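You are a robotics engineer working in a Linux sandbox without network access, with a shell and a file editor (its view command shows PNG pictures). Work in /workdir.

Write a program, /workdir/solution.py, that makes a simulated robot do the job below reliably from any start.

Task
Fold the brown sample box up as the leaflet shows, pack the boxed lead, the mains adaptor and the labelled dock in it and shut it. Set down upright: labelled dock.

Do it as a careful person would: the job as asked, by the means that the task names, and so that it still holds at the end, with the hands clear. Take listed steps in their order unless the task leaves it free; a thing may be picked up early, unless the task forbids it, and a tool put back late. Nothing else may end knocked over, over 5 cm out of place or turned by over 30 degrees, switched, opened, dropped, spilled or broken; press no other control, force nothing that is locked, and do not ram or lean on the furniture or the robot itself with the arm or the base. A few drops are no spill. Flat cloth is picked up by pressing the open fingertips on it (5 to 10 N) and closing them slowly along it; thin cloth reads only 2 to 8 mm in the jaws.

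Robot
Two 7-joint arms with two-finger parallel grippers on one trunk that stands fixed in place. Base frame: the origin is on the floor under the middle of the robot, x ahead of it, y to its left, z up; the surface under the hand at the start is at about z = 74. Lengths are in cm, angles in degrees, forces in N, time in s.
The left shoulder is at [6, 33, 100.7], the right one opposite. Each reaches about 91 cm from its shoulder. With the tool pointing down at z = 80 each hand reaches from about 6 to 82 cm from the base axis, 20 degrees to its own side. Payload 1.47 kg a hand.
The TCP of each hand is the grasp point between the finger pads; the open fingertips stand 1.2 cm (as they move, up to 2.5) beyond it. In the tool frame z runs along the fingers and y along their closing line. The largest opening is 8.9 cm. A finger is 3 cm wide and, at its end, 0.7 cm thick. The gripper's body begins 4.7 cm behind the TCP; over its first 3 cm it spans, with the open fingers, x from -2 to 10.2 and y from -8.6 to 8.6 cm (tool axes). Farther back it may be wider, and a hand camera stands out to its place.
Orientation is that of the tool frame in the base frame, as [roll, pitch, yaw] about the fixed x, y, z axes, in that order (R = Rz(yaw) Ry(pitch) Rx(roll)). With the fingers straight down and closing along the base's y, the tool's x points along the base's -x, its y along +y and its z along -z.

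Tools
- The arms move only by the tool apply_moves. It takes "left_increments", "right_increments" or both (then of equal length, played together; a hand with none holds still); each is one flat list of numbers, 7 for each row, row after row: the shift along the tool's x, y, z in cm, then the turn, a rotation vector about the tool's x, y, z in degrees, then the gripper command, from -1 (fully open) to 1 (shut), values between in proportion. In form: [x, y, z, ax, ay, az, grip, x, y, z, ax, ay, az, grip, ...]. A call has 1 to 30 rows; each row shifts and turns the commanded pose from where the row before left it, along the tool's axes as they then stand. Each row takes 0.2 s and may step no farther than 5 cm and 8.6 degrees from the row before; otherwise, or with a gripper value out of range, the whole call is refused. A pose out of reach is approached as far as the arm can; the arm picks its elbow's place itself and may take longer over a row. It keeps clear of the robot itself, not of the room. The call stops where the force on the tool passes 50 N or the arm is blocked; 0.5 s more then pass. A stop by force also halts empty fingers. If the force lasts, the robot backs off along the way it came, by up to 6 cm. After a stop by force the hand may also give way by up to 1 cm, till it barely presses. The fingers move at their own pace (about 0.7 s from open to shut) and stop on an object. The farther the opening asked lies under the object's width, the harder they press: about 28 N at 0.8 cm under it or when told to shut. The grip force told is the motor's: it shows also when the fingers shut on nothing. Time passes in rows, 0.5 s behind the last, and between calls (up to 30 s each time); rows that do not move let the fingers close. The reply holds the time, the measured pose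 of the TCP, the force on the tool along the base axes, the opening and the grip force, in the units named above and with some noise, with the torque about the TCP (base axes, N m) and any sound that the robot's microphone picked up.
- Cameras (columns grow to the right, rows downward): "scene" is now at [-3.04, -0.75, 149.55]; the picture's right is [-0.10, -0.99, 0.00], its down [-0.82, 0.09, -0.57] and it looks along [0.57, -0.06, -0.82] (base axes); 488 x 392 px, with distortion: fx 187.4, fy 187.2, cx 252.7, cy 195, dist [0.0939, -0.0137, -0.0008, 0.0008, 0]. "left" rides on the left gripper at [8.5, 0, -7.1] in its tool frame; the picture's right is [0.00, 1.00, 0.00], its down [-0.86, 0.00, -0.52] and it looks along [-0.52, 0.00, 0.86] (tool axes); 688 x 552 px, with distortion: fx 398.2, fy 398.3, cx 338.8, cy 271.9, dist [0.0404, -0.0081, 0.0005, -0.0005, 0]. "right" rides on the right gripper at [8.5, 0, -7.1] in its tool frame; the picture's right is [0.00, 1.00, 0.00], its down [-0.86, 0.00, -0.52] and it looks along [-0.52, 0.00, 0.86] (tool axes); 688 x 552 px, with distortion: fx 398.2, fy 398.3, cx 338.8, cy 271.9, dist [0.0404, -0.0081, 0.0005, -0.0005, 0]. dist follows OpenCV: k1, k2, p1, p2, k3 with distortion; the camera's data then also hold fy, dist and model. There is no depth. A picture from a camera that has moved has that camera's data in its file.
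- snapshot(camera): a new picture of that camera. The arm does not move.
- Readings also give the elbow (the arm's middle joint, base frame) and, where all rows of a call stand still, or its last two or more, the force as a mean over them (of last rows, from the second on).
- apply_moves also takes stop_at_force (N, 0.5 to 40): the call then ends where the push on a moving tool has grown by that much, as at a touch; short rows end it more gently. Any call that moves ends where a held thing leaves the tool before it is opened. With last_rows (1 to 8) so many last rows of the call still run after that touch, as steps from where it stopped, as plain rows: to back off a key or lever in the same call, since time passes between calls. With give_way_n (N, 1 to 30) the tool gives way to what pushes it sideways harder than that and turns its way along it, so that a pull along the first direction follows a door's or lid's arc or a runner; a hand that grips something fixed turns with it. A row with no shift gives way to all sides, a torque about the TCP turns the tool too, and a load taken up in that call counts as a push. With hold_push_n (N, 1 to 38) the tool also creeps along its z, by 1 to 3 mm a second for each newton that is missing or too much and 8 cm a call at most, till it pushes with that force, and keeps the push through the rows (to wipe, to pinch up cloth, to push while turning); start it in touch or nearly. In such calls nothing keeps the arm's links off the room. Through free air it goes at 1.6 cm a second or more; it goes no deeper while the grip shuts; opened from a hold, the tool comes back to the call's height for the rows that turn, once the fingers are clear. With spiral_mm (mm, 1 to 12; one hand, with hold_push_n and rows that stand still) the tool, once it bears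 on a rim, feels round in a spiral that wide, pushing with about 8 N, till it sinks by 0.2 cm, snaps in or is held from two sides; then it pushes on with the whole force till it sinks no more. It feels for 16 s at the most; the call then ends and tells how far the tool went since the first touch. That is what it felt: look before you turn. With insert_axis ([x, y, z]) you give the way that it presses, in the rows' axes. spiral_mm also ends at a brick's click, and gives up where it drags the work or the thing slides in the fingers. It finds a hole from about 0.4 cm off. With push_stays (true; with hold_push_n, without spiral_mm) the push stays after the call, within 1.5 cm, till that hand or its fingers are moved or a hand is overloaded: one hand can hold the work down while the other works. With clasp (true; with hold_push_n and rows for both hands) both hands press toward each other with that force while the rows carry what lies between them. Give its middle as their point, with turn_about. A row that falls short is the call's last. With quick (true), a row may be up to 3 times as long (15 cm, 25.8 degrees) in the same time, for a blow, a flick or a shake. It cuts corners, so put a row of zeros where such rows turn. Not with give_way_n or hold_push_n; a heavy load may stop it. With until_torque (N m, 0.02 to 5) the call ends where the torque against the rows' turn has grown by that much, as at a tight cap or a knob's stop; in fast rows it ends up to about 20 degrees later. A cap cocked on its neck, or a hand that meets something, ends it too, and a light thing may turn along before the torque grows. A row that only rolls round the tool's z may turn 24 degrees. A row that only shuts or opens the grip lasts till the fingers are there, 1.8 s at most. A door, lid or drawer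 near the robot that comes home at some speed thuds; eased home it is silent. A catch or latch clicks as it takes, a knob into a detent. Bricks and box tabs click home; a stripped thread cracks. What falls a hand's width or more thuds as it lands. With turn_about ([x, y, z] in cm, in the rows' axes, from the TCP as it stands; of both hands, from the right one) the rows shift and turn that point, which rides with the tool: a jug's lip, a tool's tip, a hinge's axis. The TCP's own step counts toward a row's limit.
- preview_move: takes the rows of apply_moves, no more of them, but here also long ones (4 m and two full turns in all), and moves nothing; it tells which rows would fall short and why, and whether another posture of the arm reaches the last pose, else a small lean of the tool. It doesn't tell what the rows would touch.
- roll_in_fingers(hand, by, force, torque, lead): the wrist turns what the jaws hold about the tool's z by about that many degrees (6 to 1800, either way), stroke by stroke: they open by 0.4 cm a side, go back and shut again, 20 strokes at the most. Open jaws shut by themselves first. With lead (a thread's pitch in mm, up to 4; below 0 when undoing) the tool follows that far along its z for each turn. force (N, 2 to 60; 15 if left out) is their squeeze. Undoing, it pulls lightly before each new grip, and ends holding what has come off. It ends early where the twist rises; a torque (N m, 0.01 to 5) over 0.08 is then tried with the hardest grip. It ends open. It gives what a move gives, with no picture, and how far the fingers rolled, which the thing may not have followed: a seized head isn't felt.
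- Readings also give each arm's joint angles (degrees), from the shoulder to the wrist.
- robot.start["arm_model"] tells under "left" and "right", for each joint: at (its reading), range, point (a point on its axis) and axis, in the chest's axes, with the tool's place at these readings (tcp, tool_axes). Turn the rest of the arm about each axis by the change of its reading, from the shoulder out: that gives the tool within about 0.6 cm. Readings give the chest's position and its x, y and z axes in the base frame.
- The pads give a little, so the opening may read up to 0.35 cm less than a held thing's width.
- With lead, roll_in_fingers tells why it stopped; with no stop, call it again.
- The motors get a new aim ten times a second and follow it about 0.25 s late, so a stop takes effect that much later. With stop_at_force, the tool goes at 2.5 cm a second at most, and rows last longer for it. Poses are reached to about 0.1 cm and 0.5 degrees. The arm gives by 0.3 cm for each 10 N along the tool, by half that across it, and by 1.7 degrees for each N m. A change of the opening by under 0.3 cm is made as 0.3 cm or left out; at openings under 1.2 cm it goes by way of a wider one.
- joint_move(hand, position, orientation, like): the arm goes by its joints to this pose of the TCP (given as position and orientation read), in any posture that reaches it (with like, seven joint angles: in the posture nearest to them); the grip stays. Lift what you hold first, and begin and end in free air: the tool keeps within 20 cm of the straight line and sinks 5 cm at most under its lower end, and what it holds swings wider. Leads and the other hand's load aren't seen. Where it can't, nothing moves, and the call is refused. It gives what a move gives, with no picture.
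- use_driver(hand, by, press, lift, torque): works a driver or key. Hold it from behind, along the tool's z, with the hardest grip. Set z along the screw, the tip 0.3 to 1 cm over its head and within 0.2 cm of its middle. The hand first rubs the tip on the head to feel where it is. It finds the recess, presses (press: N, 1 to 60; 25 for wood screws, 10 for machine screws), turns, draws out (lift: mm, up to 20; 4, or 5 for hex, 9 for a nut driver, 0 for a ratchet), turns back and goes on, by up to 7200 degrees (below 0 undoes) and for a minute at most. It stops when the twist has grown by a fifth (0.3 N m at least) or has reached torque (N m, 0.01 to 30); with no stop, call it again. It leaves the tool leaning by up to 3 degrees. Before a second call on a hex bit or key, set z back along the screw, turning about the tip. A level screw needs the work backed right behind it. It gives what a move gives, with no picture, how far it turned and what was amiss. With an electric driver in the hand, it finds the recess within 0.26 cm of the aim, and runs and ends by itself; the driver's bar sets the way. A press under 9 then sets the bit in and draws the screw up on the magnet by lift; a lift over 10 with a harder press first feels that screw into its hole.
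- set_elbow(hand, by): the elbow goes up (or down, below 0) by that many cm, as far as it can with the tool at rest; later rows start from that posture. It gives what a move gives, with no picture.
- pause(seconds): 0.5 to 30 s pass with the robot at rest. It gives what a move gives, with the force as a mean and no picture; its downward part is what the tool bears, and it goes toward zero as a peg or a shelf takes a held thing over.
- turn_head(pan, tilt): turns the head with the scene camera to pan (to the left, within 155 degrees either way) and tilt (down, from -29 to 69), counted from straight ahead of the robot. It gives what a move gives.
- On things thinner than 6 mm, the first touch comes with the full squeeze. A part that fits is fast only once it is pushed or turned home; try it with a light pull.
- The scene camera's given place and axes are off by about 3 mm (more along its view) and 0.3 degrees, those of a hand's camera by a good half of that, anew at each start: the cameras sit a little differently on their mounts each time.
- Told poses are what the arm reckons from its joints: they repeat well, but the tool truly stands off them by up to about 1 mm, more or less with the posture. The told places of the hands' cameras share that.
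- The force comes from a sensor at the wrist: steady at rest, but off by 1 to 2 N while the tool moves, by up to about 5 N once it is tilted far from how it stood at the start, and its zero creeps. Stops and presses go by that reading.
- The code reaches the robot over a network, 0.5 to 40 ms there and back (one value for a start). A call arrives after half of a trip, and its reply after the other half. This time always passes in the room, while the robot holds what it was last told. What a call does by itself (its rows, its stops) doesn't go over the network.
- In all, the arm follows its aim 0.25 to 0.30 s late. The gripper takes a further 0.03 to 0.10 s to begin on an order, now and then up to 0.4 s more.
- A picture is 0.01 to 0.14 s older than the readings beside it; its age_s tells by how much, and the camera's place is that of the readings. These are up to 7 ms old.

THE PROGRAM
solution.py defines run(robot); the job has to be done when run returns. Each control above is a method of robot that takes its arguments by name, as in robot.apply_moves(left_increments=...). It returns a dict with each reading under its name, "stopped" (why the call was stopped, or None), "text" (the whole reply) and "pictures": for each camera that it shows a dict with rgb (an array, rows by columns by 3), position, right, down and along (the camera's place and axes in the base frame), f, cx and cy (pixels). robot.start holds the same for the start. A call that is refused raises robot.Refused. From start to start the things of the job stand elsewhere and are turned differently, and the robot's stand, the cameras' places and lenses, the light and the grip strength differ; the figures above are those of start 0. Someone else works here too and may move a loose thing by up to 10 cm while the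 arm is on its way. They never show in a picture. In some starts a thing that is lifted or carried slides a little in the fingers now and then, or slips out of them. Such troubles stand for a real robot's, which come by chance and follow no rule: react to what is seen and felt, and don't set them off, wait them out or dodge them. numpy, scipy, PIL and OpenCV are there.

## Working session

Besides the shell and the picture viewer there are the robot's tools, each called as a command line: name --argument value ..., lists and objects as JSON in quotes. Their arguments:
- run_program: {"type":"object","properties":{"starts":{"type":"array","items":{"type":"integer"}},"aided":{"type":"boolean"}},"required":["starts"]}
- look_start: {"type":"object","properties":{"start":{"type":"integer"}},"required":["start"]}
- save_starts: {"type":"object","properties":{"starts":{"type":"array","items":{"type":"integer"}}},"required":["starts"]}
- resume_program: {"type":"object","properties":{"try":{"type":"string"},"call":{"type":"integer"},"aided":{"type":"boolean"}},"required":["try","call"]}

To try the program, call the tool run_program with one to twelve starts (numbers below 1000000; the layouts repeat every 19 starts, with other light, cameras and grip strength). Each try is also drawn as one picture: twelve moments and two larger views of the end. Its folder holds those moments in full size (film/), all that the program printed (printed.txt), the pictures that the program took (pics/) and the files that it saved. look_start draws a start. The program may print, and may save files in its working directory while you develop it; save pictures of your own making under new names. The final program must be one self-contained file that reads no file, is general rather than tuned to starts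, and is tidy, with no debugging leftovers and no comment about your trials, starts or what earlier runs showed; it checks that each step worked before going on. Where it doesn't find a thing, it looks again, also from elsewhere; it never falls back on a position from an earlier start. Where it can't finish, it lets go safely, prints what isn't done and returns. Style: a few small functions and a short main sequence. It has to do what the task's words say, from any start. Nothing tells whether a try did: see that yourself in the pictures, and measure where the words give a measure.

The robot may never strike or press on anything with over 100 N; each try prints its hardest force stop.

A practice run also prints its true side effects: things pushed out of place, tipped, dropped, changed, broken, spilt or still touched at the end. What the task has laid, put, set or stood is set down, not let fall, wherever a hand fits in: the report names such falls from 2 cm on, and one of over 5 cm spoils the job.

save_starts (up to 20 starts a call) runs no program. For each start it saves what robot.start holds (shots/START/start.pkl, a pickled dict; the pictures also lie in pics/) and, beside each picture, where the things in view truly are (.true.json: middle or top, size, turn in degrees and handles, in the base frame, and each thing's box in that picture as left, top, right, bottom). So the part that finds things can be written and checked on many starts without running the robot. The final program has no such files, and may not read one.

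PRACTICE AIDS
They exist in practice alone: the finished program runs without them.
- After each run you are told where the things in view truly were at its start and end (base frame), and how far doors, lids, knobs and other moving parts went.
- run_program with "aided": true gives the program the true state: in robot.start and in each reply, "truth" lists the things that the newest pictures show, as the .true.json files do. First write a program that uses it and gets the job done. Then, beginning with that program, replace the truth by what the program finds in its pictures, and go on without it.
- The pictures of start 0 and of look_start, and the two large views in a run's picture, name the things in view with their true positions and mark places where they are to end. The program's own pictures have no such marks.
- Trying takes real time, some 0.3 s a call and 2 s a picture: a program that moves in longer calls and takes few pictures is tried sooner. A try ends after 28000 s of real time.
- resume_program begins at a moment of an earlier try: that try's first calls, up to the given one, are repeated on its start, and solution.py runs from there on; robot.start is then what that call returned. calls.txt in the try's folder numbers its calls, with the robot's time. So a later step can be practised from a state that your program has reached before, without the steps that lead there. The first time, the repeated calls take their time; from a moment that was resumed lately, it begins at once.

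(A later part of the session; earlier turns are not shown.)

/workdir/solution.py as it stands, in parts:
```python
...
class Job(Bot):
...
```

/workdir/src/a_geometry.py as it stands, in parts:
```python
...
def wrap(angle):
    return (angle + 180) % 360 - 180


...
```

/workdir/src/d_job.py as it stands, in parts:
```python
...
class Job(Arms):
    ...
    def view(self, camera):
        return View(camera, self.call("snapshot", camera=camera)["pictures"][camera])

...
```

```bash
cd /workdir && cat > dev.py <<'EOF'


# ================================================================ development wrapper (not in the final file)
import pickle, sys, time, traceback
np.set_printoptions(precision=1, suppress=True, linewidth=200)
LOG = open("log.txt", "w", buffering=1)
TRUE = {"side": "%s side", "wing": "%s lid wing", "front": "front wall", "top": "wall top", "inner": "inner wall",
        "back": "back wall", "lid": "lid", "flap": "lid flap"}
def true_name(k):
    lr = lambda s: "right" if s > 0 else "left"
    if isinstance(k, str): return TRUE.get(k)
    if k[0] == "ear": return f"{lr(k[2])} {'front' if k[1] > 0 else 'back'} ear"
    return TRUE[k[0]] % lr(k[1])
def short(k): return k[:2] if isinstance(k, str) else k[0][0] + "".join("+" if x > 0 else "-" for x in k[1:])
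def log(*a): print(*a, file=LOG)
def where():
    f, n = sys._getframe(), []
    while f: n.append(f.f_code.co_name); f = f.f_back
    skip = ("play", "move", "insist", "action", "run", "<module>", "<lambda>", "call", "where", "control", "dev_insist", "_run", "dev_fits", "<listcomp>", "dev_main")
    n = n[:n.index("run")] if "run" in n else n
    return "<".join([x for x in n if x not in skip][:3])
class Proxy:
    def __init__(s, robot, n):
        s.robot, s.start, s.Refused, s.n, s.T, s.t = robot, robot.start, robot.Refused, n, {}, 0
        s.note(robot.start)
    def note(s, r):
        t = r.get("truth", []); t = t if isinstance(t, list) else t["things"]
        for x in t: s.T[x["name"].replace("brown sample box ", "")] = x
        s.t = r.get("t", s.t)
    def __getattr__(s, name):
        def control(**k):
            try: r = getattr(s.robot, name)(**k)
            except s.Refused as e:
                log("REFUSED", name, where(), e); raise
            s.n += 1; s.note(r)
            hands = [h for h in PARK if h + "_increments" in k or k.get("hand") == h]
            txt = " ".join(f"{h[0]}{np.array(r[h + '_position'])} F{np.array(r.get(h + '_mean force', r[h + '_force']))} w{r[h + '_opening']:.1f}/{r[h + '_finger_force']:.0f}"
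                           + (f" q{np.round(r[h + '_joint angles']).astype(int)} e{np.array(r[h + '_elbow'])}" if name == "joint_move" or where().startswith("travel") else "") for h in hands)
            odd = [l for l in r.get("text", "").split("\n") if l and not l.startswith(("t:", "left_", "right_", "chest", "head", "stopped", "STOPPED", "stops so far", "truth"))]
            log(f"{s.n} {s.t:.0f}s {name[:5]} {k.get('camera', '')} {where()} {txt}", "STOP " + r["stopped"] if r.get("stopped") else "", "!! " + " | ".join(odd)[:300] if odd else "")
            return r
        return control
def compare(job, state):
    T = job.robot.T; b = T.get("brown sample box")
    out = f"({state['x']:.1f},{state['y']:.1f},{state['yaw']:.1f})"
    if b: out += f" err({state['x'] - b['centre'][0]:.1f},{state['y'] - b['centre'][1]:.1f},{wrap(state['yaw'] - b['yaw'] + 90):.1f}) tilt {state['base']:.0f}/{b['tilt']}"
    for k in PANELS:
        if k == "base": continue
        t = T.get(true_name(k), {}).get("now")
        if abs(state[k]) > 0.5 or t and abs(t) > 1.5: out += f" {short(k)}={state[k]:.0f}" + (f"/{t:.0f}" if t is not None else "")
    return out
_fit_box, _refine, _insist, _fit_item, _run = fit_box, refine, Job.insist, fit_item, run
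JOB, FITTED = [], []
def refine(*a):
    FITTED.append(_refine(*a)); return FITTED[-1]
def fit_box(views, state, doubts, free=()):
    before, t0 = dict(state), time.time()
    good = _fit_box(views, state, doubts, free)
    job = JOB[0]
    pickle.dump(dict(before=before, after=state, doubts=doubts, free=free, views=[v.n for v in views], truth=job.robot.T), open(f"fit_{job.robot.n:03d}.pkl", "wb"))
    log("   FIT" if good else "   BADFIT", f"{FITTED[-1]:.0f}cm {time.time() - t0:.1f}s", compare(job, state))
    if free: log("   mounts", np.round(100 * np.array([state[k] for k in dict(free)])).astype(int))
    return good
def fit_item(view, state):
    score = _fit_item(view, state)
    name = [k for k in ITEMS if ITEMS[k][0] == state["colour"]][0]; t = JOB[0].robot.T.get(name)
    log("   ITEM", name, f"score {score:.2f} ({state['x']:.1f},{state['y']:.1f},{state['yaw']:.0f})", t and (t["centre"], t["yaw"], t["tilt"]))
    return score
_view = Job.view
def dev_view(job, camera):
    v = _view(job, camera); v.n = (job.robot.n, camera); return v
Job.view = dev_view
def checkpoint(job, tag):
    data = {k: v for k, v in vars(job).items() if k not in ("robot", "reading")}
    pickle.dump(data, open(f"cp_{job.robot.n:03d}.pkl", "wb")); log(f"== CP {job.robot.n} {tag}")
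def dev_insist(job, action, *a):
    checkpoint(job, where()); return _insist(job, action, *a)
Job.insist = dev_insist
_print = print
def print(*a, **k):
    _print(*a, **k)
    if "file" not in k: _print("## ", *a, file=LOG)
def run(robot):
    job = Job(Proxy(robot, RESUME_CALL)); JOB.append(job)
    if RESUME: vars(job).update(pickle.loads(RESUME))
    try:
        for step in PLAN():
            checkpoint(job, "STEP " + step.__name__); step(job)
        print("DONE")
    except Trouble as trouble:
        print("TROUBLE", trouble); log(traceback.format_exc()[-900:])
    except Exception:
        print(traceback.format_exc()[-1500:])
    checkpoint(job, "END")
    for c in ("scene",): job.view(c)
    print(f"t={job.robot.t:.0f} calls={job.robot.n}", compare(job, job.state))
EOF
cat > mk.py <<'EOF'
"""mk.py final | mk.py PLAN_EXPR [run_dir call]  -> solution.py"""
import sys,glob
src=''.join(open(f).read() for f in sorted(glob.glob('src/*.py')))
if sys.argv[1]!='final':
    call,data=0,None
    if len(sys.argv)>2:
        call=int(sys.argv[3]); data=open(glob.glob(f'runs/{sys.argv[2]}*/cp_{call:03d}.pkl')[0],'rb').read()
    plan=sys.argv[1]
    if ':' in plan and 'lambda' not in plan: plan=f'list(STEPS.values())[{plan}]'
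    extra=open('extra.py').read() if glob.glob('extra.py') else ''
    src+=open('dev.py').read()+extra+f'\nRESUME_CALL, RESUME = {call}, {data!r}\nPLAN = lambda: {plan}\n'
compile(src,'solution.py','exec'); open('solution.py','w').write(src)
EOF
cp solution.py old_solution_040.py; python3 mk.py 0:2 && wc solution.py
```

```text
 1090  6326 51896 solution.py
```

run_program --starts '[5,6]' --aided true

```text
start 5: the program ran to its end; ended at 199 s after 98 calls; force stops 0; side effects: sample box is still touched; picture: runs/041_start5/film.png
truly, at the start (base frame, cm): brown sample box middle [42.7, 27.3, 74.1], turned 170.0 degrees; boxed lead middle [48.0, -22.5, 75.4], turned -30.0 degrees; brown sample box inside top [42.7, 27.1, 74.3], turned 170.0 degrees; mains adaptor middle [43.7, -29.5, 75.7], turned -35.0 degrees; labelled dock middle [39.2, -36.8, 76.8], turned -28.0 degrees; brown sample box back wall middle [40.8, 15.6, 74.1], turned to -0.0 degrees (shut 90.0, open 0.0); brown sample box left back ear middle [55.0, 13.8, 74.1], turned to 0.0 degrees (shut 90.0, open 0.0); brown sample box left side middle [56.8, 24.9, 74.1], turned to 0.0 degrees (shut 90.0, open 0.0); yellow tray middle [43.7, -29.5, 74.6], turned -32.0 degrees; brown sample box lid middle [38.9, 4.5, 74.1], turned to 0.0 degrees (shut 90.0, open 0.0); brown sample box front wall middle [44.7, 38.9, 74.1], turned to -0.0 degrees (shut 90.0, open 0.0); brown sample box right back ear middle [26.8, 18.5, 74.1], turned to 0.0 degrees (shut 90.0, open 0.0); brown sample box left lid wing middle [51.8, 1.9, 74.1], turned to 0.0 degrees (shut 90.0, open 0.0); brown sample box left front ear middle [58.7, 36.0, 74.1], turned to -0.0 degrees (shut 90.0, open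 0.0); brown sample box right side middle [28.6, 29.6, 74.1], turned to 0.0 degrees (shut 90.0, open 0.0); brown sample box wall top middle [45.3, 42.4, 74.1], turned to -0.0 degrees (shut 90.0, open 0.0)
truly, at the end (base frame, cm): brown sample box middle [44.9, 25.9, 74.1], turned 177.0 degrees; boxed lead middle [48.0, -22.5, 75.4], turned -30.0 degrees; brown sample box inside top [44.9, 25.7, 74.3], turned 177.0 degrees; mains adaptor middle [43.7, -29.5, 75.7], turned -35.0 degrees; labelled dock middle [39.2, -36.8, 76.8], turned -28.0 degrees; brown sample box back wall middle [44.3, 14.1, 74.1], turned to 0.0 degrees (shut 90.0, open 0.0); brown sample box right side middle [33.7, 26.4, 77.3], turned to 89.7 degrees (shut 90.0, open 0.0); brown sample box left side middle [56.2, 25.3, 77.3], turned to 87.4 degrees (shut 90.0, open 0.0); brown sample box left back ear middle [56.6, 14.2, 77.3], turned to -18.1 degrees (shut 90.0, open 0.0); brown sample box right back ear middle [31.8, 15.6, 77.3], turned to -28.2 degrees (shut 90.0, open 0.0); brown sample box front wall middle [45.4, 37.7, 74.1], turned to -0.0 degrees (shut 90.0, open 0.0); brown sample box lid middle [43.8, 2.8, 74.2], turned to -0.0 degrees (shut 90.0, open 0.0); brown sample box left front ear middle [57.6, 36.4, 77.3], turned to -18.1 degrees (shut 90.0, open 0.0); brown sample box right front ear middle [32.9, 37.4, 77.3], turned to -28.2 degrees (shut 90.0, open 0.0); brown sample box wall top middle [45.6, 41.2, 74.2], turned to 0.0 degrees (shut 90.0, open 0.0); brown sample box left lid wing middle [56.9, 1.8, 74.2], turned to 0.0 degrees (shut 90.0, open 0.0)
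truly, parts that move: brown sample box back wall turns from 90 (shut) to 0 (open) degrees: -0 at the start, -0 to -0 on the way, 0 at the end; brown sample box left back ear turns from 90 (shut) to 0 (open) degrees: 0 at the start, -40.4 to 0 on the way, -18.1 at the end; brown sample box left side turns from 90 (shut) to 0 (open) degrees: 0 at the start, 0 to 150.2 on the way, 87.4 at the end; brown sample box lid turns from 90 (shut) to 0 (open) degrees: 0 at the start, 0 to 0 on the way, -0 at the end; brown sample box front wall turns from 90 (shut) to 0 (open) degrees: -0 at the start, -0 to -0 on the way, -0 at the end; brown sample box right back ear turns from 90 (shut) to 0 (open) degrees: 0 at the start, -54.6 to 0 on the way, -28.2 at the end; brown sample box left lid wing turns from 90 (shut) to 0 (open) degrees: 0 at the start, 0 to 0 on the way, 0 at the end; brown sample box left front ear turns from 90 (shut) to 0 (open) degrees: -0 at the start, -40.5 to -0 on the way, -18.1 at the end
DONE
t=198 calls=98 (44.9,25.9,87.3) err(-0.0,-0.0,0.3) tilt 0/0 s+=90/90 e++=-29/-28 e-+=-9/-28 s-=88/87 e+-=-18/-18 e--=-18/-18

start 6: the program ran to its end; ended at 436 s after 193 calls; force stops 0; side effects: staff tee was pushed out of place; picture: runs/041_start6/film.png
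truly, at the start (base frame, cm): brown sample box middle [48.8, 29.3, 74.2], turned -31.0 degrees; boxed lead middle [55.9, -33.7, 75.4], turned -156.0 degrees; brown sample box inside top [48.9, 29.4, 74.3], turned -31.0 degrees; mains adaptor middle [52.8, -26.1, 75.7], turned -161.0 degrees; labelled dock middle [49.5, -18.2, 76.8], turned -154.0 degrees; yellow tray middle [52.8, -26.1, 74.6], turned -158.0 degrees; brown sample box front wall middle [42.7, 19.2, 74.2], turned to 0.0 degrees (shut 90.0, open 0.0); brown sample box wall top middle [40.8, 16.2, 74.2], turned to -0.0 degrees (shut 90.0, open 0.0); brown sample box inner wall middle [39.1, 13.3, 74.2], turned to -0.0 degrees (shut 90.0, open 0.0); brown sample box left front ear middle [30.8, 27.1, 74.2], turned to 0.0 degrees (shut 90.0, open 0.0); brown sample box right front ear middle [55.2, 12.2, 74.2], turned to 0.0 degrees (shut 90.0, open 0.0); brown sample box left side middle [36.6, 36.7, 74.2], turned to 0.0 degrees (shut 90.0, open 0.0); brown sample box right side middle [61.0, 21.8, 74.2], turned to -0.0 degrees (shut 90.0, open 0.0); brown sample box back wall middle [55.0, 39.4, 74.2], turned to 0.6 degrees (shut 90.0, open 0.0); polishing cloth middle [74.4, -37.8, 76.2], its own corners [[74.2, -35.4, 74.3], [64.8, -38.6, 74.1], [76.6, -34.5, 79.1], [85.9, -39.0, 74.1]], 19% lying open; brown sample box left back ear middle [42.5, 46.3, 74.2], turned to 0.0 degrees (shut 90.0, open 0.0)
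truly, at the end (base frame, cm): brown sample box middle [47.5, 21.8, 74.2], turned -10.0 degrees; boxed lead middle [55.9, -33.7, 75.4], turned -156.0 degrees; brown sample box inside top [47.5, 21.9, 74.3], turned -10.0 degrees; mains adaptor middle [52.8, -26.1, 75.7], turned -161.0 degrees; labelled dock middle [49.5, -18.2, 76.8], turned -154.0 degrees; brown sample box left lid wing middle [38.5, 47.2, 74.4], turned to -0.0 degrees (shut 90.0, open 0.0); brown sample box lid flap middle [53.3, 55.2, 74.6], turned to -0.3 degrees (shut 90.0, open 0.0); yellow tray middle [52.8, -26.1, 74.6], turned -158.0 degrees; brown sample box lid middle [51.4, 44.5, 74.4], turned to 1.3 degrees (shut 90.0, open 0.0); grey t-shirt middle [64.7, 59.6, 77.7], its own corners (two of the hem, then the upper outer ends) [[63.9, 52.1, 74.1], [66.6, 60.8, 74.2], [83.3, 57.4, 75.2], [54.9, 53.4, 74.1]], the middle of its top edge [68.6, 71.0, 74.3], 15% lying open; brown sample box left back ear middle [35.3, 35.3, 74.2], turned to 0.3 degrees (shut 90.0, open 0.0); brown sample box back wall middle [49.5, 33.4, 74.2], turned to 0.2 degrees (shut 90.0, open 0.0); brown sample box right lid wing middle [64.4, 42.7, 74.4], turned to -0.0 degrees (shut 90.0, open 0.0); polishing cloth middle [74.4, -37.8, 76.2], its own corners [[74.2, -35.4, 74.3], [64.8, -38.6, 74.1], [76.6, -34.5, 79.1], [85.9, -39.0, 74.1]], 19% lying open; brown sample box left side middle [33.4, 24.2, 74.2], turned to 0.0 degrees (shut 90.0, open 0.0)
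truly, parts that move: brown sample box front wall turns from 90 (shut) to 0 (open) degrees: 0 at the start, -0.2 to 0 on the way, 0 at the end; brown sample box wall top turns from 90 (shut) to 0 (open) degrees: -0 at the start, -0.1 to 0.1 on the way, -0 at the end; brown sample box inner wall turns from 90 (shut) to 0 (open) degrees: -0 at the start, -0 to 0.2 on the way, 0 at the end; brown sample box left front ear turns from 90 (shut) to 0 (open) degrees: 0 at the start, 0 to 0.2 on the way, 0.2 at the end; brown sample box right front ear turns from 90 (shut) to 0 (open) degrees: 0 at the start, 0 to 0.2 on the way, 0.2 at the end; brown sample box left side turns from 90 (shut) to 0 (open) degrees: 0 at the start, 0 to 0.1 on the way, 0 at the end; brown sample box right side turns from 90 (shut) to 0 (open) degrees: -0 at the start, -0 to 0.3 on the way, 0.1 at the end; brown sample box back wall turns from 90 (shut) to 0 (open) degrees: 0.6 at the start, -0 to 0.6 on the way, 0.2 at the end
Not yet: the card does not slide to its place
Not yet: the card does not slide to its place
Not yet: the card does not slide to its place
TROUBLE the card does not slide to its place
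t=435 calls=193 (47.5,21.6,-100.0) err(-0.0,-0.2,-0.0) tilt 0/0
```

```bash
cd /workdir; cut -c1-230 runs/041_start6/log.txt | head -50
```

```text
== CP 0 STEP find_box
1 1s apply  travel<park<survey l[ 42.3  18.9 102. ] F[-0.2  0.1 -0.1] w8.9/0  !! left joints allow a turn about the tool's z of: [20.0, -340.0]
2 4s joint  park<survey<find_box l[ 40.  58. 102.] F[-0.3  0.   0. ] w8.9/0 q[-35 -11  -1 120   0  71 -36] e[  5.7  32.9 130.5]  
3 6s apply  travel<park<survey r[ 48.6 -22.2 102. ] F[-0.3  0.   0.8] w8.9/0  !! right joints allow a turn about the tool's z of: [340.0, -60.0]
4 8s joint  park<survey<find_box r[ 47.  -25.6 102.1] F[-0.4  0.   0.3] w8.9/0 q[  42  -14  -30  120   -4   72 -123] e[  5.9 -36.6 130.2] STOP stopped (right hand): the arm was blocked; the commanded pose is now the measured one !
5 9s turn_  survey<find_box   
6 9s snaps scene view<dev_view<survey   !! taken
   FIT 164cm 0.0s (48.8,29.2,-121.6) err(-0.0,-0.1,-0.6) tilt 0/0
== CP 6 find_box
7 16s apply  travel<press<pin r[39.1 13.4 84.1] F[-0.2  0.1  0.5] w0.0/20  !! right joints allow a turn about the tool's z of: [130.0, -300.0]
8 20s apply  press<pin<slide_to r[39.1 13.3 77.1] F[-0.1  0.2  0.7] w0.0/20  !! right joints allow a turn about the tool's z of: [130.0, -300.0]
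9 22s apply  press<pin<slide_to r[39.1 13.4 76.7] F[-2.7 -2.5  8.2] w0.0/21  !! right joints allow a turn about the tool's z of: [130.0, -300.0]
10 25s apply  travel<press<pin l[54.2 38.2 84.1] F[-0.2  0.1  0. ] w0.0/22  !! left joints allow a turn about the tool's z of: [170.0, -230.0]
11 29s apply  press<pin<slide_to l[54.3 38.2 77.2] F[-0.1  0.1  0. ] w0.0/22  !! left joints allow a turn about the tool's z of: [170.0, -260.0]
12 31s apply  press<pin<slide_to l[54.3 38.3 76.7] F[-3.9 -0.5  8.1] w0.0/23  !! left joints allow a turn about the tool's z of: [170.0, -250.0]
13 36s apply  drag<slide_to<find_box l[44.4 31.8 76.7] F[3.5 2.1 6.6] w0.0/23 r[44.   3.2 76.7] F[-4.1  6.1 13.3] w0.0/21  !! left joints allow a turn about the tool's z of: [210.0, -210.0] | right joints allow a turn about the to
14 38s apply  rise<park<survey l[44.1 31.6 91.6] F[ 0.3  0.1 -0.1] w0.0/23  !! left joints allow a turn about the tool's z of: [160.0, -200.0]
15 40s apply  rise<park<survey r[44.2  2.8 91.2] F[-0.2 -0.2  0.2] w0.0/20  !! right joints allow a turn about the tool's z of: [140.0, -250.0]
16 42s apply  travel<park<survey l[ 44.1  31.7 101.9] F[-0.5  0.1  0.1] w0.0/23  !! left joints allow a turn about the tool's z of: [170.0, -230.0]
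17 44s joint  park<survey<slide_to l[ 40.1  57.9 102. ] F[-0.1  0.   0. ] w0.0/23 q[-33 -11  -2 120  -1  71 -36] e[  5.6  33.  130.5]  
18 45s apply  travel<park<survey r[ 44.2   2.8 102. ] F[-0.4 -0.1  0.9] w0.0/21  !! right joints allow a turn about the tool's z of: [140.0, -210.0]
19 48s joint  park<survey<slide_to r[ 40. -36. 102.] F[-0.1 -0.1  0.1] w0.0/20 q[ -5 -27   0 134   0  73  -5] e[ -2.4 -32.4 129.3]  
20 49s turn_  survey<slide_to<find_box   
21 49s snaps scene view<dev_view<survey   !! taken
   FIT 133cm 0.0s (48.1,23.8,-108.6) err(-0.0,-0.1,-0.6) tilt 0/0
22 54s apply  travel<press<pin r[42.1  6.1 84.4] F[0.1 0.1 0.1] w0.0/20  !! right joints allow a turn about the tool's z of: [120.0, -280.0]
23 57s apply  press<pin<slide_to r[42.1  6.1 77.4] F[-0.2 -0.2  0.6] w0.0/20  !! right joints allow a turn about the tool's z of: [150.0, -280.0]
24 60s apply  press<pin<slide_to r[42.2  6.2 76.7] F[-2.3 -2.5  7.8] w0.0/20  !! right joints allow a turn about the tool's z of: [160.0, -280.0]
25 64s apply  travel<press<pin l[51.4 34.  84.3] F[-0.1 -0.1  0. ] w0.0/23  !! left joints allow a turn about the tool's z of: [140.0, -210.0]
26 67s apply  press<pin<slide_to l[51.4 33.9 77.3] F[ 0.   0.  -0.2] w0.0/23  !! left joints allow a turn about the tool's z of: [190.0, -240.0]
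27 69s apply  press<pin<slide_to l[51.4 33.9 76.7] F[-3.4 -0.2  8.3] w0.0/22  !! left joints allow a turn about the tool's z of: [190.0, -230.0]
28 72s apply  drag<slide_to<find_box l[44.4 31.8 76.7] F[4.3 1.8 7.7] w0.0/23 r[43.9  3.1 76.7] F[-4.3  5.8 12.2] w0.0/20  !! left joints allow a turn about the tool's z of: [210.0, -210.0] | right joints allow a turn about the to
29 74s apply  rise<park<survey l[44.1 31.7 91.5] F[ 0.  -0.2 -0.4] w0.0/22  !! left joints allow a turn about the tool's z of: [160.0, -200.0]
30 76s apply  rise<park<survey r[44.   2.6 91.3] F[-0.1  0.2  0.4] w0.0/21  !! right joints allow a turn about the tool's z of: [140.0, -250.0]
31 78s apply  travel<park<survey l[ 44.1  31.7 102. ] F[-0.2 -0.2  0.3] w0.0/23  !! left joints allow a turn about the tool's z of: [170.0, -200.0]
32 79s joint  park<survey<slide_to l[ 40.   58.1 102. ] F[ 0.2 -0.3 -0.1] w0.0/23 q[-31 -11  -5 120  -1  71 -35] e[  5.5  33.2 130.5]  
33 81s apply  travel<park<survey r[ 44.    2.6 102. ] F[-0.6  0.2  0.3] w0.0/20  !! right joints allow a turn about the tool's z of: [140.0, -250.0]
34 84s joint  park<survey<slide_to r[ 40.1 -36.  102. ] F[0.1 0.1 0.3] w0.0/20 q[ -4 -27  -1 134   0  73  -5] e[ -2.4 -32.5 129.2]  
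35 84s turn_  survey<slide_to<find_box   
36 84s snaps scene view<dev_view<survey   !! taken
   FIT 156cm 0.0s (47.9,22.4,-104.9) err(-0.0,-0.2,0.1) tilt 0/0
37 90s apply  travel<press<pin r[43.   4.4 84.1] F[-0.1  0.   0.4] w0.0/21  !! right joints allow a turn about the tool's z of: [130.0, -270.0]
38 93s apply  press<pin<slide_to r[43.   4.3 77.2] F[-0.4  0.6  0.2] w0.0/21  !! right joints allow a turn about the tool's z of: [160.0, -280.0]
39 95s apply  press<pin<slide_to r[43.   4.3 76.7] F[-2.9 -2.5  8.6] w0.0/21  !! right joints allow a turn about the tool's z of: [160.0, -280.0]
40 98s apply  travel<press<pin l[50.5 32.6 84.1] F[ 0.1 -0.1 -0.1] w0.0/22  !! left joints allow a turn about the tool's z of: [150.0, -210.0]
41 102s apply  press<pin<slide_to l[50.5 32.5 77.1] F[-0.1 -0.2  0. ] w0.0/23  !! left joints allow a turn about the tool's z of: [190.0, -220.0]
42 104s apply  press<pin<slide_to l[50.5 32.6 76.7] F[-3.5 -0.3  8.9] w0.0/22  !! left joints allow a turn about the tool's z of: [190.0, -220.0]
43 107s apply  drag<slide_to<find_box l[44.4 31.6 76.7] F[4.7 1.  7.9] w0.0/23 r[43.9  3.  76.7] F[-4.2  6.2 12.2] w0.0/21  !! left joints allow a turn about the tool's z of: [210.0, -210.0] | right joints allow a turn about the t
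44 109s apply  rise<park<survey l[44.1 31.4 91.5] F[ 0.1 -0.2 -0.3] w0.0/22  !! left joints allow a turn about the tool's z of: [160.0, -200.0]
45 111s apply  rise<park<survey r[44.2  2.4 91.2] F[0.1 0.3 0.2] w0.0/21  !! right joints allow a turn about the tool's z of: [140.0, -250.0]
```

View /workdir/runs/041_start6/film.png

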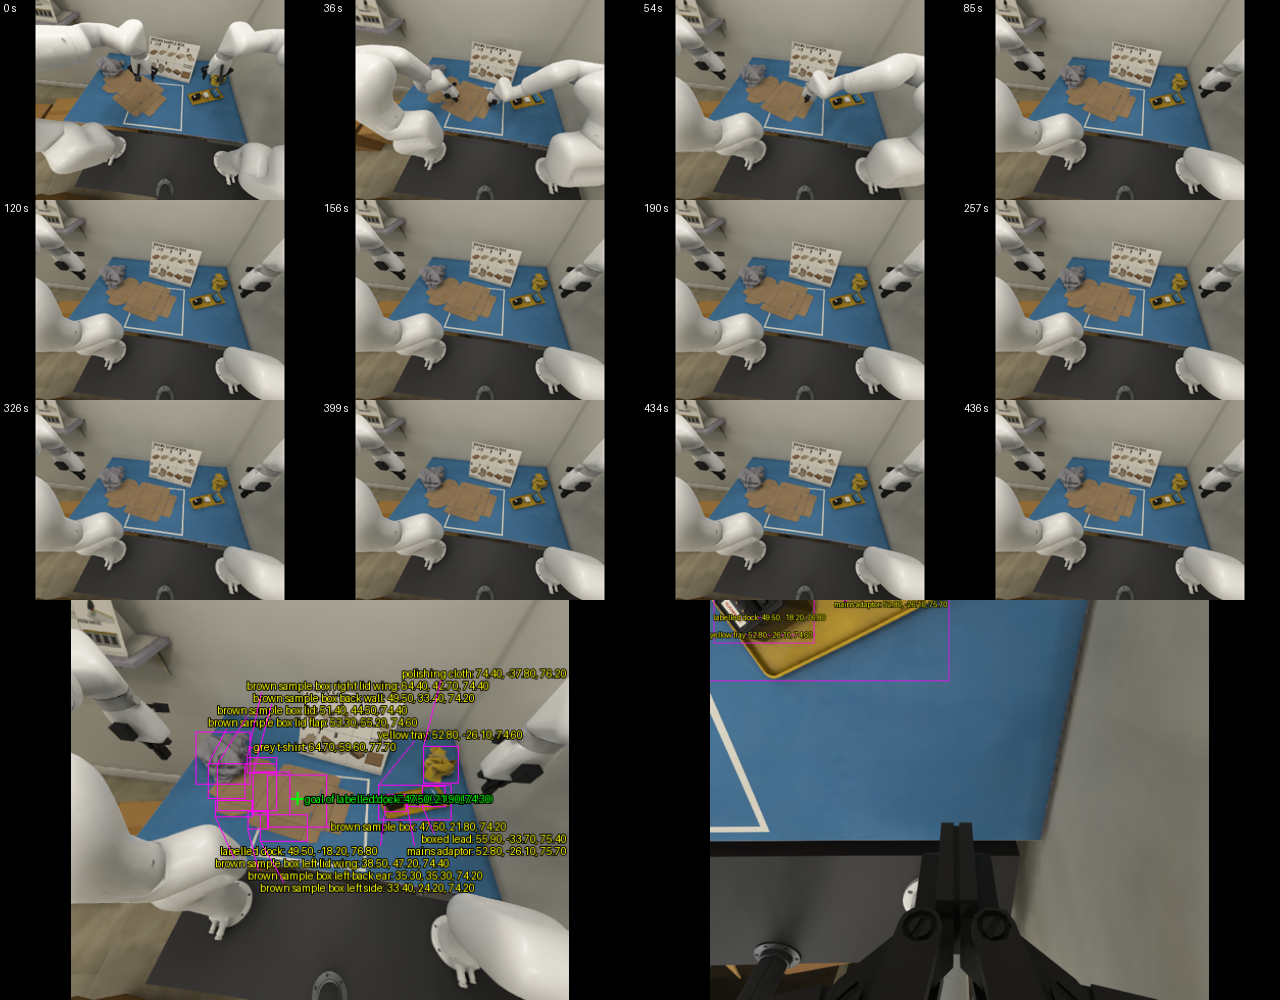

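```bash
cd /workdir && ls -la --time-style=full-iso dev.py runs/041_start5/film.png runs/041_start6/film.png runs/041_start5/log.txt | cut -c30-; grep -E "FIT|STOP|mounts" runs/041_start5/log.txt | cut -c1-220; grep -E "FIT" runs/041_start6/log.txt | cut -c1-100; python3 - <<'EOF'
import cv2,numpy as np,json
ims=[]
for s in (6,9,10):
    a=cv2.imread(f'shots/{s}/pics/000_scene.png')[60:260,80:420]; a=cv2.resize(a,None,fx=2,fy=2,interpolation=cv2.INTER_CUBIC)
    b=cv2.imread(f'shots/{s}/pics/000_left.png'); b=cv2.resize(b,(int(b.shape[1]*400/b.shape[0]),400))
    ims.append(np.hstack([a,b]))
cv2.imwrite('v.png',np.vstack(ims))
for s in range(19):
    T={t['name']:t for f in('scene','left','right') for t in json.load(open(f'shots/{s}/pics/000_{f}.true.json'))['things']}
    b=T['brown sample box']; print(s,b['centre'],round((b['yaw']-90+180)%360-180),[(k,v.get('centre')) for k,v in T.items() if not k.startswith('brown') and k not in('boxed lead','mains adaptor','labelled dock')])
EOF
```

```text
353 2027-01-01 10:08:54.732009934 +0000 dev.py
627 1970-01-01 00:00:00.000000000 +0000 runs/041_start5/film.png
066 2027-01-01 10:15:12.456025866 +0000 runs/041_start5/log.txt
330 1970-01-01 00:00:00.000000000 +0000 runs/041_start6/film.png
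   FIT 134cm 0.1s (42.7,27.8,80.5) err(-0.0,0.5,0.5) tilt 0/0
   FIT 136cm 0.1s (44.3,25.8,87.0) err(0.0,0.7,0.0) tilt 0/0
   FIT 710cm 0.4s (44.3,25.1,86.8) err(0.0,0.0,-0.2) tilt 0/0
   mounts [15  3  5 -6 25 -1 -4  6 27 -3  0  9  5 12 -5 -6  5 -6]
   FIT 216cm 0.1s (44.4,25.3,86.8) err(0.0,-0.0,-0.2) tilt 0/0
   FIT 198cm 0.1s (44.8,25.4,86.5) err(-0.1,-0.1,0.5) tilt 0/0 s+=90/90 e++=-26/-28 e-+=-12/-28
   FIT 214cm 0.1s (44.9,25.6,86.4) err(0.0,-0.0,0.4) tilt 0/0 s+=90/90 e++=-28/-28 e-+=-11/-28
   FIT 237cm 0.1s (44.9,25.9,87.3) err(-0.0,-0.0,0.3) tilt 0/0 s+=90/90 e++=-29/-28 e-+=-9/-28 s-=88/87 e+-=-18/-18 e--=-18/-18
   FIT 164cm 0.0s (48.8,29.2,-121.6) err(-0.0,-0.1,-0.6) tilt 0/0
   FIT 133cm 0.0s (48.1,23.8,-108.6) err(-0.0,-0.1,-0.6) tilt 0/0
   FIT 156cm 0.0s (47.9,22.4,-104.9) err(-0.0,-0.2,0.1) tilt 0/0
   FIT 146cm 0.0s (48.1,22.2,-104.3) err(-0.0,-0.1,-0.3) tilt 0/0
   FIT 154cm 0.0s (48.1,22.0,-104.1) err(0.0,-0.2,-0.1) tilt 0/0
   FIT 154cm 0.0s (48.1,22.0,-104.1) err(0.0,-0.2,-0.1) tilt 0/0
   FIT 155cm 0.1s (48.8,24.7,-103.9) err(-0.0,-0.1,0.1) tilt 0/0
   FIT 155cm 0.0s (47.7,22.6,-101.1) err(0.0,-0.2,-0.1) tilt 0/0
   FIT 155cm 0.0s (47.4,22.2,-100.5) err(-0.1,-0.1,-0.5) tilt 0/0
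   FIT 162cm 0.0s (47.4,21.7,-100.7) err(0.0,-0.1,-0.7) tilt 0/0 fl=0/-2
   FIT 164cm 0.0s (47.4,21.7,-100.7) err(0.0,-0.1,-0.7) tilt 0/0 fl=0/-2
   FIT 160cm 0.0s (47.5,21.6,-100.4) err(-0.0,-0.2,-0.4) tilt 0/0
   FIT 156cm 0.0s (47.5,21.6,-100.3) err(-0.0,-0.2,-0.3) tilt 0/0
   FIT 162cm 0.0s (47.4,21.5,-100.2) err(-0.1,-0.2,-0.2) tilt 0/0
   FIT 164cm 0.0s (47.5,21.6,-100.1) err(-0.0,-0.2,-0.1) tilt 0/0
   FIT 156cm 0.0s (47.5,21.6,-100.0) err(-0.0,-0.2,-0.0) tilt 0/0
0 [54.1, 20.8, 74.1] 55 [('yellow tray', [53.5, -31.8, 74.6])]
1 [39.5, 22.0, 74.1] 109 [('yellow tray', [49.2, -29.5, 74.6])]
2 [49.3, 22.7, 74.1] 54 [('yellow tray', [52.7, -30.3, 74.6])]
3 [47.6, 16.8, 74.1] 119 []
4 [47.7, 21.6, 74.1] 94 [('yellow tray', [41.9, -33.3, 74.6]), ('polishing cloth', [74.4, -42.8, 76.2]), ('box leaflet', [77.3, 12.2, 87.3])]
5 [42.7, 27.3, 74.1] 80 [('yellow tray', [43.7, -29.5, 74.6])]
6 [48.8, 29.3, 74.2] -121 [('yellow tray', [52.8, -26.1, 74.6]), ('polishing cloth', [74.4, -37.8, 76.2])]
7 [53.5, 25.0, 74.1] 88 [('yellow tray', [55.0, -26.6, 74.6])]
8 [35.4, 20.0, 74.1] 88 [('yellow tray', [29.3, -35.0, 74.6])]
9 [50.9, 33.8, 74.3] -103 [('yellow tray', [35.5, -19.5, 74.6]), ('box leaflet', [79.5, 22.5, 87.3])]
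10 [57.1, 26.3, 74.1] -110 [('yellow tray', [56.7, -30.2, 74.6])]
11 [59.5, 28.0, 74.1] 52 [('yellow tray', [65.3, -30.1, 74.6])]
12 [57.3, 33.4, 74.1] 72 [('yellow tray', [42.7, -30.2, 74.6])]
13 [44.6, 25.9, 74.1] 110 [('yellow tray', [47.4, -27.4, 74.6])]
14 [47.4, 26.8, 74.1] 121 [('yellow tray', [53.1, -25.1, 74.6])]
15 [44.5, 28.0, 74.1] 94 [('yellow tray', [62.4, -26.6, 74.6])]
16 [53.4, 24.5, 74.1] 99 [('yellow tray', [47.0, -28.2, 74.6])]
17 [42.6, 20.2, 74.1] 75 [('yellow tray', [48.8, -32.9, 74.6])]
18 [44.5, 24.1, 74.1] 89 []
```

View /workdir/v.png

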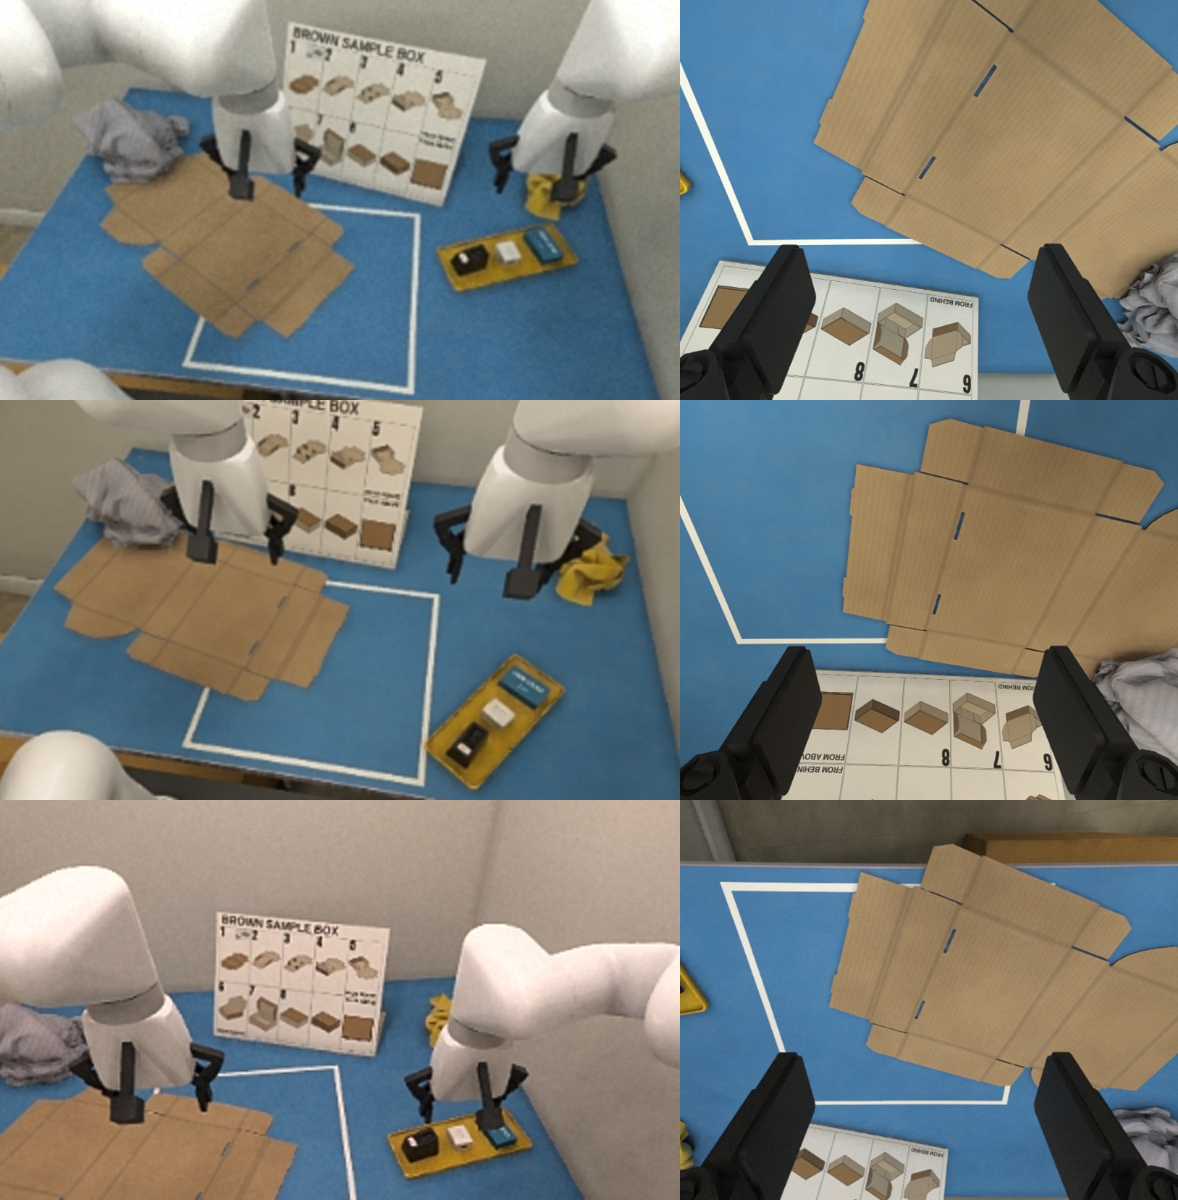

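```bash
cd /workdir && ls -la --time-style=full-iso runs/041_start5/cp_000.pkl runs/041_start6/cp_000.pkl runs/041_start5/cp_0*.pkl runs/041_start6/fit* | awk '{print $7,$9}' | cut -c1-8,19- | tr '\n' ' '; nproc; sed -i 's/"stops so far", "truth"))\]/"stops so far", "truth", "taken")) and "joints allow" not in l]/' dev.py; sed 's/!! \(left\|right\) joints allow.*//' runs/041_start5/log.txt | cut -c1-150 | sed -n 1,112p
```

```text
10:09:22 runs/041_start5/cp_000.pkl 10:09:22 runs/041_start5/cp_000.pkl 10:09:32 runs/041_start5/cp_006.pkl 10:11:14 runs/041_start5/cp_038.pkl 10:13:17 runs/041_start5/cp_066.pkl 10:15:11 runs/041_start5/cp_097.pkl 10:09:31 runs/041_start6/cp_000.pkl 10:09:41 runs/041_start6/fit_006.pkl 10:14:52 runs/041_start6/fit_021.pkl 10:18:53 runs/041_start6/fit_036.pkl 10:21:20 runs/041_start6/fit_051.pkl 10:25:56 runs/041_start6/fit_066.pkl 10:25:58 runs/041_start6/fit_068.pkl 10:29:26 runs/041_start6/fit_083.pkl 10:32:54 runs/041_start6/fit_098.pkl 10:36:12 runs/041_start6/fit_113.pkl 10:39:06 runs/041_start6/fit_128.pkl 10:39:08 runs/041_start6/fit_130.pkl 10:41:07 runs/041_start6/fit_145.pkl 10:44:04 runs/041_start6/fit_160.pkl 10:46:41 runs/041_start6/fit_175.pkl 10:49:48 runs/041_start6/fit_190.pkl 10:49:50 runs/041_start6/fit_192.pkl 2
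== CP 0 STEP find_box
1 1s apply  travel<park<survey l[ 46.3  20.8 102.8] F[-0. -0. -0.] w8.9/0  
2 4s joint  park<survey<find_box l[ 40.  58. 102.] F[-0.1 -0.2  0. ] w8.9/0 q[-35 -11  -1 120   0  71 -36] e[  5.7  33.  130.5]  
3 5s apply  travel<park<survey r[ 40.7 -22.1 106.3] F[0.1 0.  0. ] w8.9/0  
4 9s joint  park<survey<find_box r[ 40. -36. 102.] F[-0.2  0.1  0. ] w8.9/0 q[ -5 -27   0 134   0  73  -5] e[ -2.5 -32.3 129.2]  
5 10s turn_  survey<find_box   
6 10s snaps scene view<dev_view<survey   !! taken
   FIT 134cm 0.1s (42.7,27.8,80.5) err(-0.0,0.5,0.5) tilt 0/0
== CP 6 find_box
7 14s apply  travel<press<pin l[43.  30.4 84.1] F[ 0.6 -0.3 -0.2] w0.0/22  
8 17s apply  press<pin<slide_to l[43.1 30.5 77.1] F[0.4 0.  0. ] w0.0/23  
9 19s apply  press<pin<slide_to l[43.1 30.5 76.8] F[-3.  -0.2  8.9] w0.0/22  
10 23s apply  travel<press<pin r[38.4  1.5 84.1] F[ 0.3 -0.1  0.1] w0.0/22  
11 26s apply  press<pin<slide_to r[38.5  1.5 77. ] F[ 0.1 -0.3 -0.4] w0.0/23  
12 29s apply  press<pin<slide_to r[38.4  1.5 76.7] F[-2.6 -3.2  8.9] w0.0/22  
13 32s apply  drag<slide_to<find_box l[44.1 27.9 76.8] F[-0.3  3.1  7.6] w0.0/23 r[43.9 -1.3 76.7] F[-5.1  1.6  9.8] w0.0/23  
14 34s apply  rise<park<survey l[43.8 27.7 91.6] F[ 0.6 -0.3 -0.4] w0.0/23  
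15 36s apply  rise<park<survey r[44.1 -1.6 91.5] F[ 0.1  0.  -0.2] w0.0/23  
16 37s apply  travel<park<survey l[ 43.9  27.6 102. ] F[ 0.2 -0.4  0.2] w0.0/23  
17 39s joint  park<survey<slide_to l[ 40.1  57.9 102. ] F[ 0.1 -0.3 -0.1] w0.0/23 q[-35 -11  -1 120   0  71 -36] e[  5.7  32.9 130.5]  
18 41s apply  travel<park<survey r[ 44.2  -1.6 102. ] F[-0.3 -0.3  0.3] w0.0/23  
19 43s joint  park<survey<slide_to r[ 40.  -35.9 102. ] F[-0.2  0.2 -0.1] w0.0/23 q[ -5 -27   0 134   0  73  -5] e[ -2.5 -32.3 129.2]  
20 44s turn_  survey<slide_to<find_box   
21 44s snaps scene view<dev_view<survey   !! taken
   FIT 136cm 0.1s (44.3,25.8,87.0) err(0.0,0.7,0.0) tilt 0/0
22 44s snaps scene view<dev_view<find_box   !! taken
23 48s apply  travel<above<find_box l[ 44.4  27.9 100.5] F[ 0.  -0.1  0.2] w0.0/23  
24 48s snaps left view<dev_view<above   !! taken
25 52s apply  travel<above<find_box l[ 44.4  27.9 100.4] F[ 0.2 -0.2 -0. ] w0.0/23  
26 52s snaps left view<dev_view<above   !! taken
27 55s apply  travel<above<find_box l[ 44.4  27.9 100.5] F[ 0.2 -0.3 -0. ] w0.0/23  
28 55s snaps left view<dev_view<above   !! taken
29 57s apply  travel<park<find_box l[ 44.4  27.9 102. ] F[ 0.1 -0.3  0.1] w0.0/23  
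30 59s joint  park<find_box l[ 40.1  58.  102. ] F[ 0.2 -0.1  0. ] w0.0/22 q[-34 -11  -2 120   0  71 -36] e[  5.6  32.9 130.5]  
31 62s apply  travel<above<find_box r[ 43.4   3.9 100.4] F[0.1 0.  0.1] w0.0/22  
32 62s snaps right view<dev_view<above   !! taken
33 67s apply  travel<above<find_box r[ 43.3   3.7 100.4] F[-0.1 -0.   0. ] w0.0/23  
34 67s snaps right view<dev_view<above   !! taken
35 70s apply  travel<above<find_box r[ 43.3   3.7 100.4] F[-0.1 -0.3 -0.1] w0.0/23  
36 70s snaps right view<dev_view<above   !! taken
37 72s apply  travel<park<find_box r[ 43.3   3.7 101.9] F[-0.1 -0.2  0.1] w0.0/24  
38 75s joint  park<find_box r[ 40. -36. 102.] F[-0.1  0.1 -0.1] w0.0/22 q[ -4 -27  -1 134   0  73  -4] e[ -2.5 -32.5 129.2]  
   FIT 710cm 0.4s (44.3,25.1,86.8) err(0.0,0.0,-0.2) tilt 0/0
   mounts [15  3  5 -6 25 -1 -4  6 27 -3  0  9  5 12 -5 -6  5 -6]
== CP 38 STEP fold_sides
== CP 38 bend<fold_sides
39 80s apply  travel<press<pin r[43.8 20.4 84.7] F[ 0.2 -0.5 -0.8] w0.0/23  
40 84s apply  press<pin<hold r[43.8 20.4 77.8] F[ 0.4 -0.3 -0.3] w0.0/23  
41 86s apply  press<pin<hold r[43.9 20.6 77.1] F[-4.7 -7.1 18.4] w0.0/22  
42 90s apply  travel<above<look l[ 44.5  28.2 100.5] F[ 0.1 -0.4  0. ] w0.0/22  
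43 90s snaps left view<dev_view<above   !! taken
44 90s snaps scene view<dev_view<look   !! taken
   FIT 216cm 0.1s (44.4,25.3,86.8) err(0.0,-0.0,-0.2) tilt 0/0
45 93s apply  travel<prise<bend l[25.4 29.3 84. ] F[ 0.2 -0.7  0.1] w0.0/23  
46 97s apply  prise<bend<fold_sides l[25.5 29.2 77. ] F[ 0.3 -0.2  0.1] w0.0/22  
47 98s apply  prise<bend<fold_sides l[25.5 29.2 77. ] F[ 0.2 -0.4  0.1] w0.0/23  
48 99s apply  prise<bend<fold_sides l[25.5 29.3 76.5] F[-1.2  0.4  5.3] w0.0/22  
49 102s apply  prise<bend<fold_sides l[26.3 29.2 76.5] F[ 0.1 -0.5  0. ] w0.0/23  
50 104s apply  prise<bend<fold_sides l[26.7 29.2 76.5] F[-6.8  2.8  5. ] w0.0/22  
51 105s apply  prise<bend<fold_sides l[26.7 29.2 76.5] F[-8.6  1.9  3.6] w0.0/23  
52 106s apply  prise<bend<fold_sides l[26.8 29.2 76.5] F[-10.6   1.8   4.8] w0.0/23  
53 107s apply  prise<bend<fold_sides l[26.9 29.5 76.8] F[-6.9  1.2 -0.7] w0.0/23  
54 109s apply  prise<bend<fold_sides l[27.1 29.6 76.9] F[-6.6  0.8 -1.3] w0.0/23  
55 112s apply  prise<bend<fold_sides l[29.7 29.6 81.5] F[-3.7 -0.9 -0.1] w0.0/22  
56 114s apply  prise<bend<fold_sides l[26.  29.8 81.5] F[ 0.4 -0.5 -0.2] w0.0/23  
57 115s apply  rise<travel<sweep l[25.9 29.8 92. ] F[ 0.3 -0.5 -0.2] w0.0/23  
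58 117s apply  travel<sweep<fold l[25.6 29.3 77.7] F[ 0.  -0.2  0.2] w0.0/23  
59 124s apply  sweep<fold<bend l[37.5 28.7 79. ] F[-9.7  0.  16.6] w0.0/23  
60 124s apply  sweep<fold<bend l[37.6 28.7 78.8] F[-6.9 -0.4 12.7] w0.0/22  
61 130s pause  fold<bend<fold_sides   
62 133s apply  fold<bend<fold_sides l[30.9 29.1 87.5] F[ 0.4 -0.1  0. ] w0.0/22  
63 134s apply  rise<travel<above l[30.9 29.1 92. ] F[ 0.4 -0.6 -0.1] w0.0/23  
64 136s apply  travel<above<look l[ 44.7  28.3 100.5] F[ 0.6 -0.5  0.2] w0.0/23  
65 136s snaps left view<dev_view<above   !! taken
66 136s snaps scene view<dev_view<look   !! taken
   FIT 198cm 0.1s (44.8,25.4,86.5) err(-0.1,-0.1,0.5) tilt 0/0 s+=90/90 e++=-26/-28 e-+=-12/-28
== CP 66 bend<fold_sides
67 138s apply  travel<park<pin l[ 44.6  28.3 102. ] F[ 0.  -0.4  0.1] w0.0/23  
68 141s joint  park<pin<hold l[ 40.  58. 102.] F[ 0.2 -0.6  0.2] w0.0/23 q[-34 -11  -2 120   0  71 -36] e[  5.7  33.  130.5]  
69 143s apply  rise<travel<press r[43.9 20.4 90. ] F[ 0.3 -0.4 -0.4] w0.0/23  
70 144s apply  travel<press<pin r[44.5 20.6 84.5] F[ 0.  -0.5 -0.2] w0.0/23  
71 148s apply  press<pin<hold r[44.5 20.6 77.6] F[ 0.2 -0.8 -0.2] w0.0/23  
72 150s apply  press<pin<hold r[44.6 20.8 77.1] F[-5.  -7.5 19. ] w0.0/22  
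73 153s apply  travel<above<look l[ 44.9  28.4 100.4] F[ 0.3 -0.5  0.1] w0.0/23  
74 153s snaps left view<dev_view<above   !! taken
75 153s snaps scene view<dev_view<look   !! taken
   FIT 214cm 0.1s (44.9,25.6,86.4) err(0.0,-0.0,0.4) tilt 0/0 s+=90/90 e++=-28/-28 e-+=-11/-28
76 156s apply  travel<prise<bend l[64.2 27.4 83.8] F[ 0.4 -0.1 -0.1] w0.0/23  
77 159s apply  prise<bend<fold_sides l[64.1 27.4 76.9] F[ 0.2 -0.4  0.3] w0.0/22  
78 160s apply  prise<bend<fold_sides l[64.2 27.3 76.9] F[ 0.1 -0.4  0.1] w0.0/23  
79 162s apply  prise<bend<fold_sides l[64.2 27.3 76.5] F[-3.2  0.4  6.1] w0.0/22  
80 164s apply  prise<bend<fold_sides l[63.5 27.4 76.5] F[ 3.1 -0.9  4.4] w0.0/23  
81 166s apply  prise<bend<fold_sides l[63.2 27.4 76.5] F[ 8.  -0.7  3.1] w0.0/22  
82 167s apply  prise<bend<fold_sides l[63.2 27.5 76.5] F[ 9.6 -0.6  3.3] w0.0/22  
83 168s apply  prise<bend<fold_sides l[63.1 27.5 76.5] F[10.9 -0.6  3.9] w0.0/23  
84 170s apply  prise<bend<fold_sides l[63.1 28.  76.7] F[10.9 -0.5  1.4] w0.0/22  
85 171s apply  prise<bend<fold_sides l[63.  28.2 76.8] F[13.   0.8 -0.4] w0.0/22  
86 174s apply  prise<bend<fold_sides l[60.4 28.3 81.3] F[6.8 0.6 3. ] w0.0/23  
87 176s apply  prise<bend<fold_sides l[63.9 27.9 80.9] F[ 0.4 -0.6 -0.1] w0.0/23  
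88 178s apply  rise<travel<sweep l[64.  27.9 92.1] F[ 0.5 -0.5  0.1] w0.0/23  
89 180s apply  travel<sweep<fold l[64.1 27.4 77.5] F[ 0.3 -0.3  0. ] w0.0/22  
90 186s apply  sweep<fold<bend l[52.7 28.1 79.3] F[ 1.5  0.  17. ] w0.0/23  
91 187s apply  sweep<fold<bend l[52.6 28.1 79.2] F[ 1.2  0.  15.8] w0.0/23  
92 192s pause  fold<bend<fold_sides   
93 195s apply  fold<bend<fold_sides l[58.9 27.7 87.4] F[ 0.2 -0.5  0.2] w0.0/23  
94 196s apply  rise<travel<above l[58.8 27.8 91.9] F[ 0.4 -0.4  0.2] w0.0/23  
95 198s apply  travel<above<look l[ 45.2  28.6 100.5] F[-0.1 -0.5  0.5] w0.0/23  
96 198s snaps left view<dev_view<above   !! taken
97 198s snaps scene view<dev_view<look   !! taken
   FIT 237cm 0.1s (44.9,25.9,87.3) err(-0.0,-0.0,0.3) tilt 0/0 s+=90/90 e++=-29/-28 e-+=-9/-28 s-=88/87 e+-=-18/-18 e--=-18/-18
##  DONE
== CP 97 END
```

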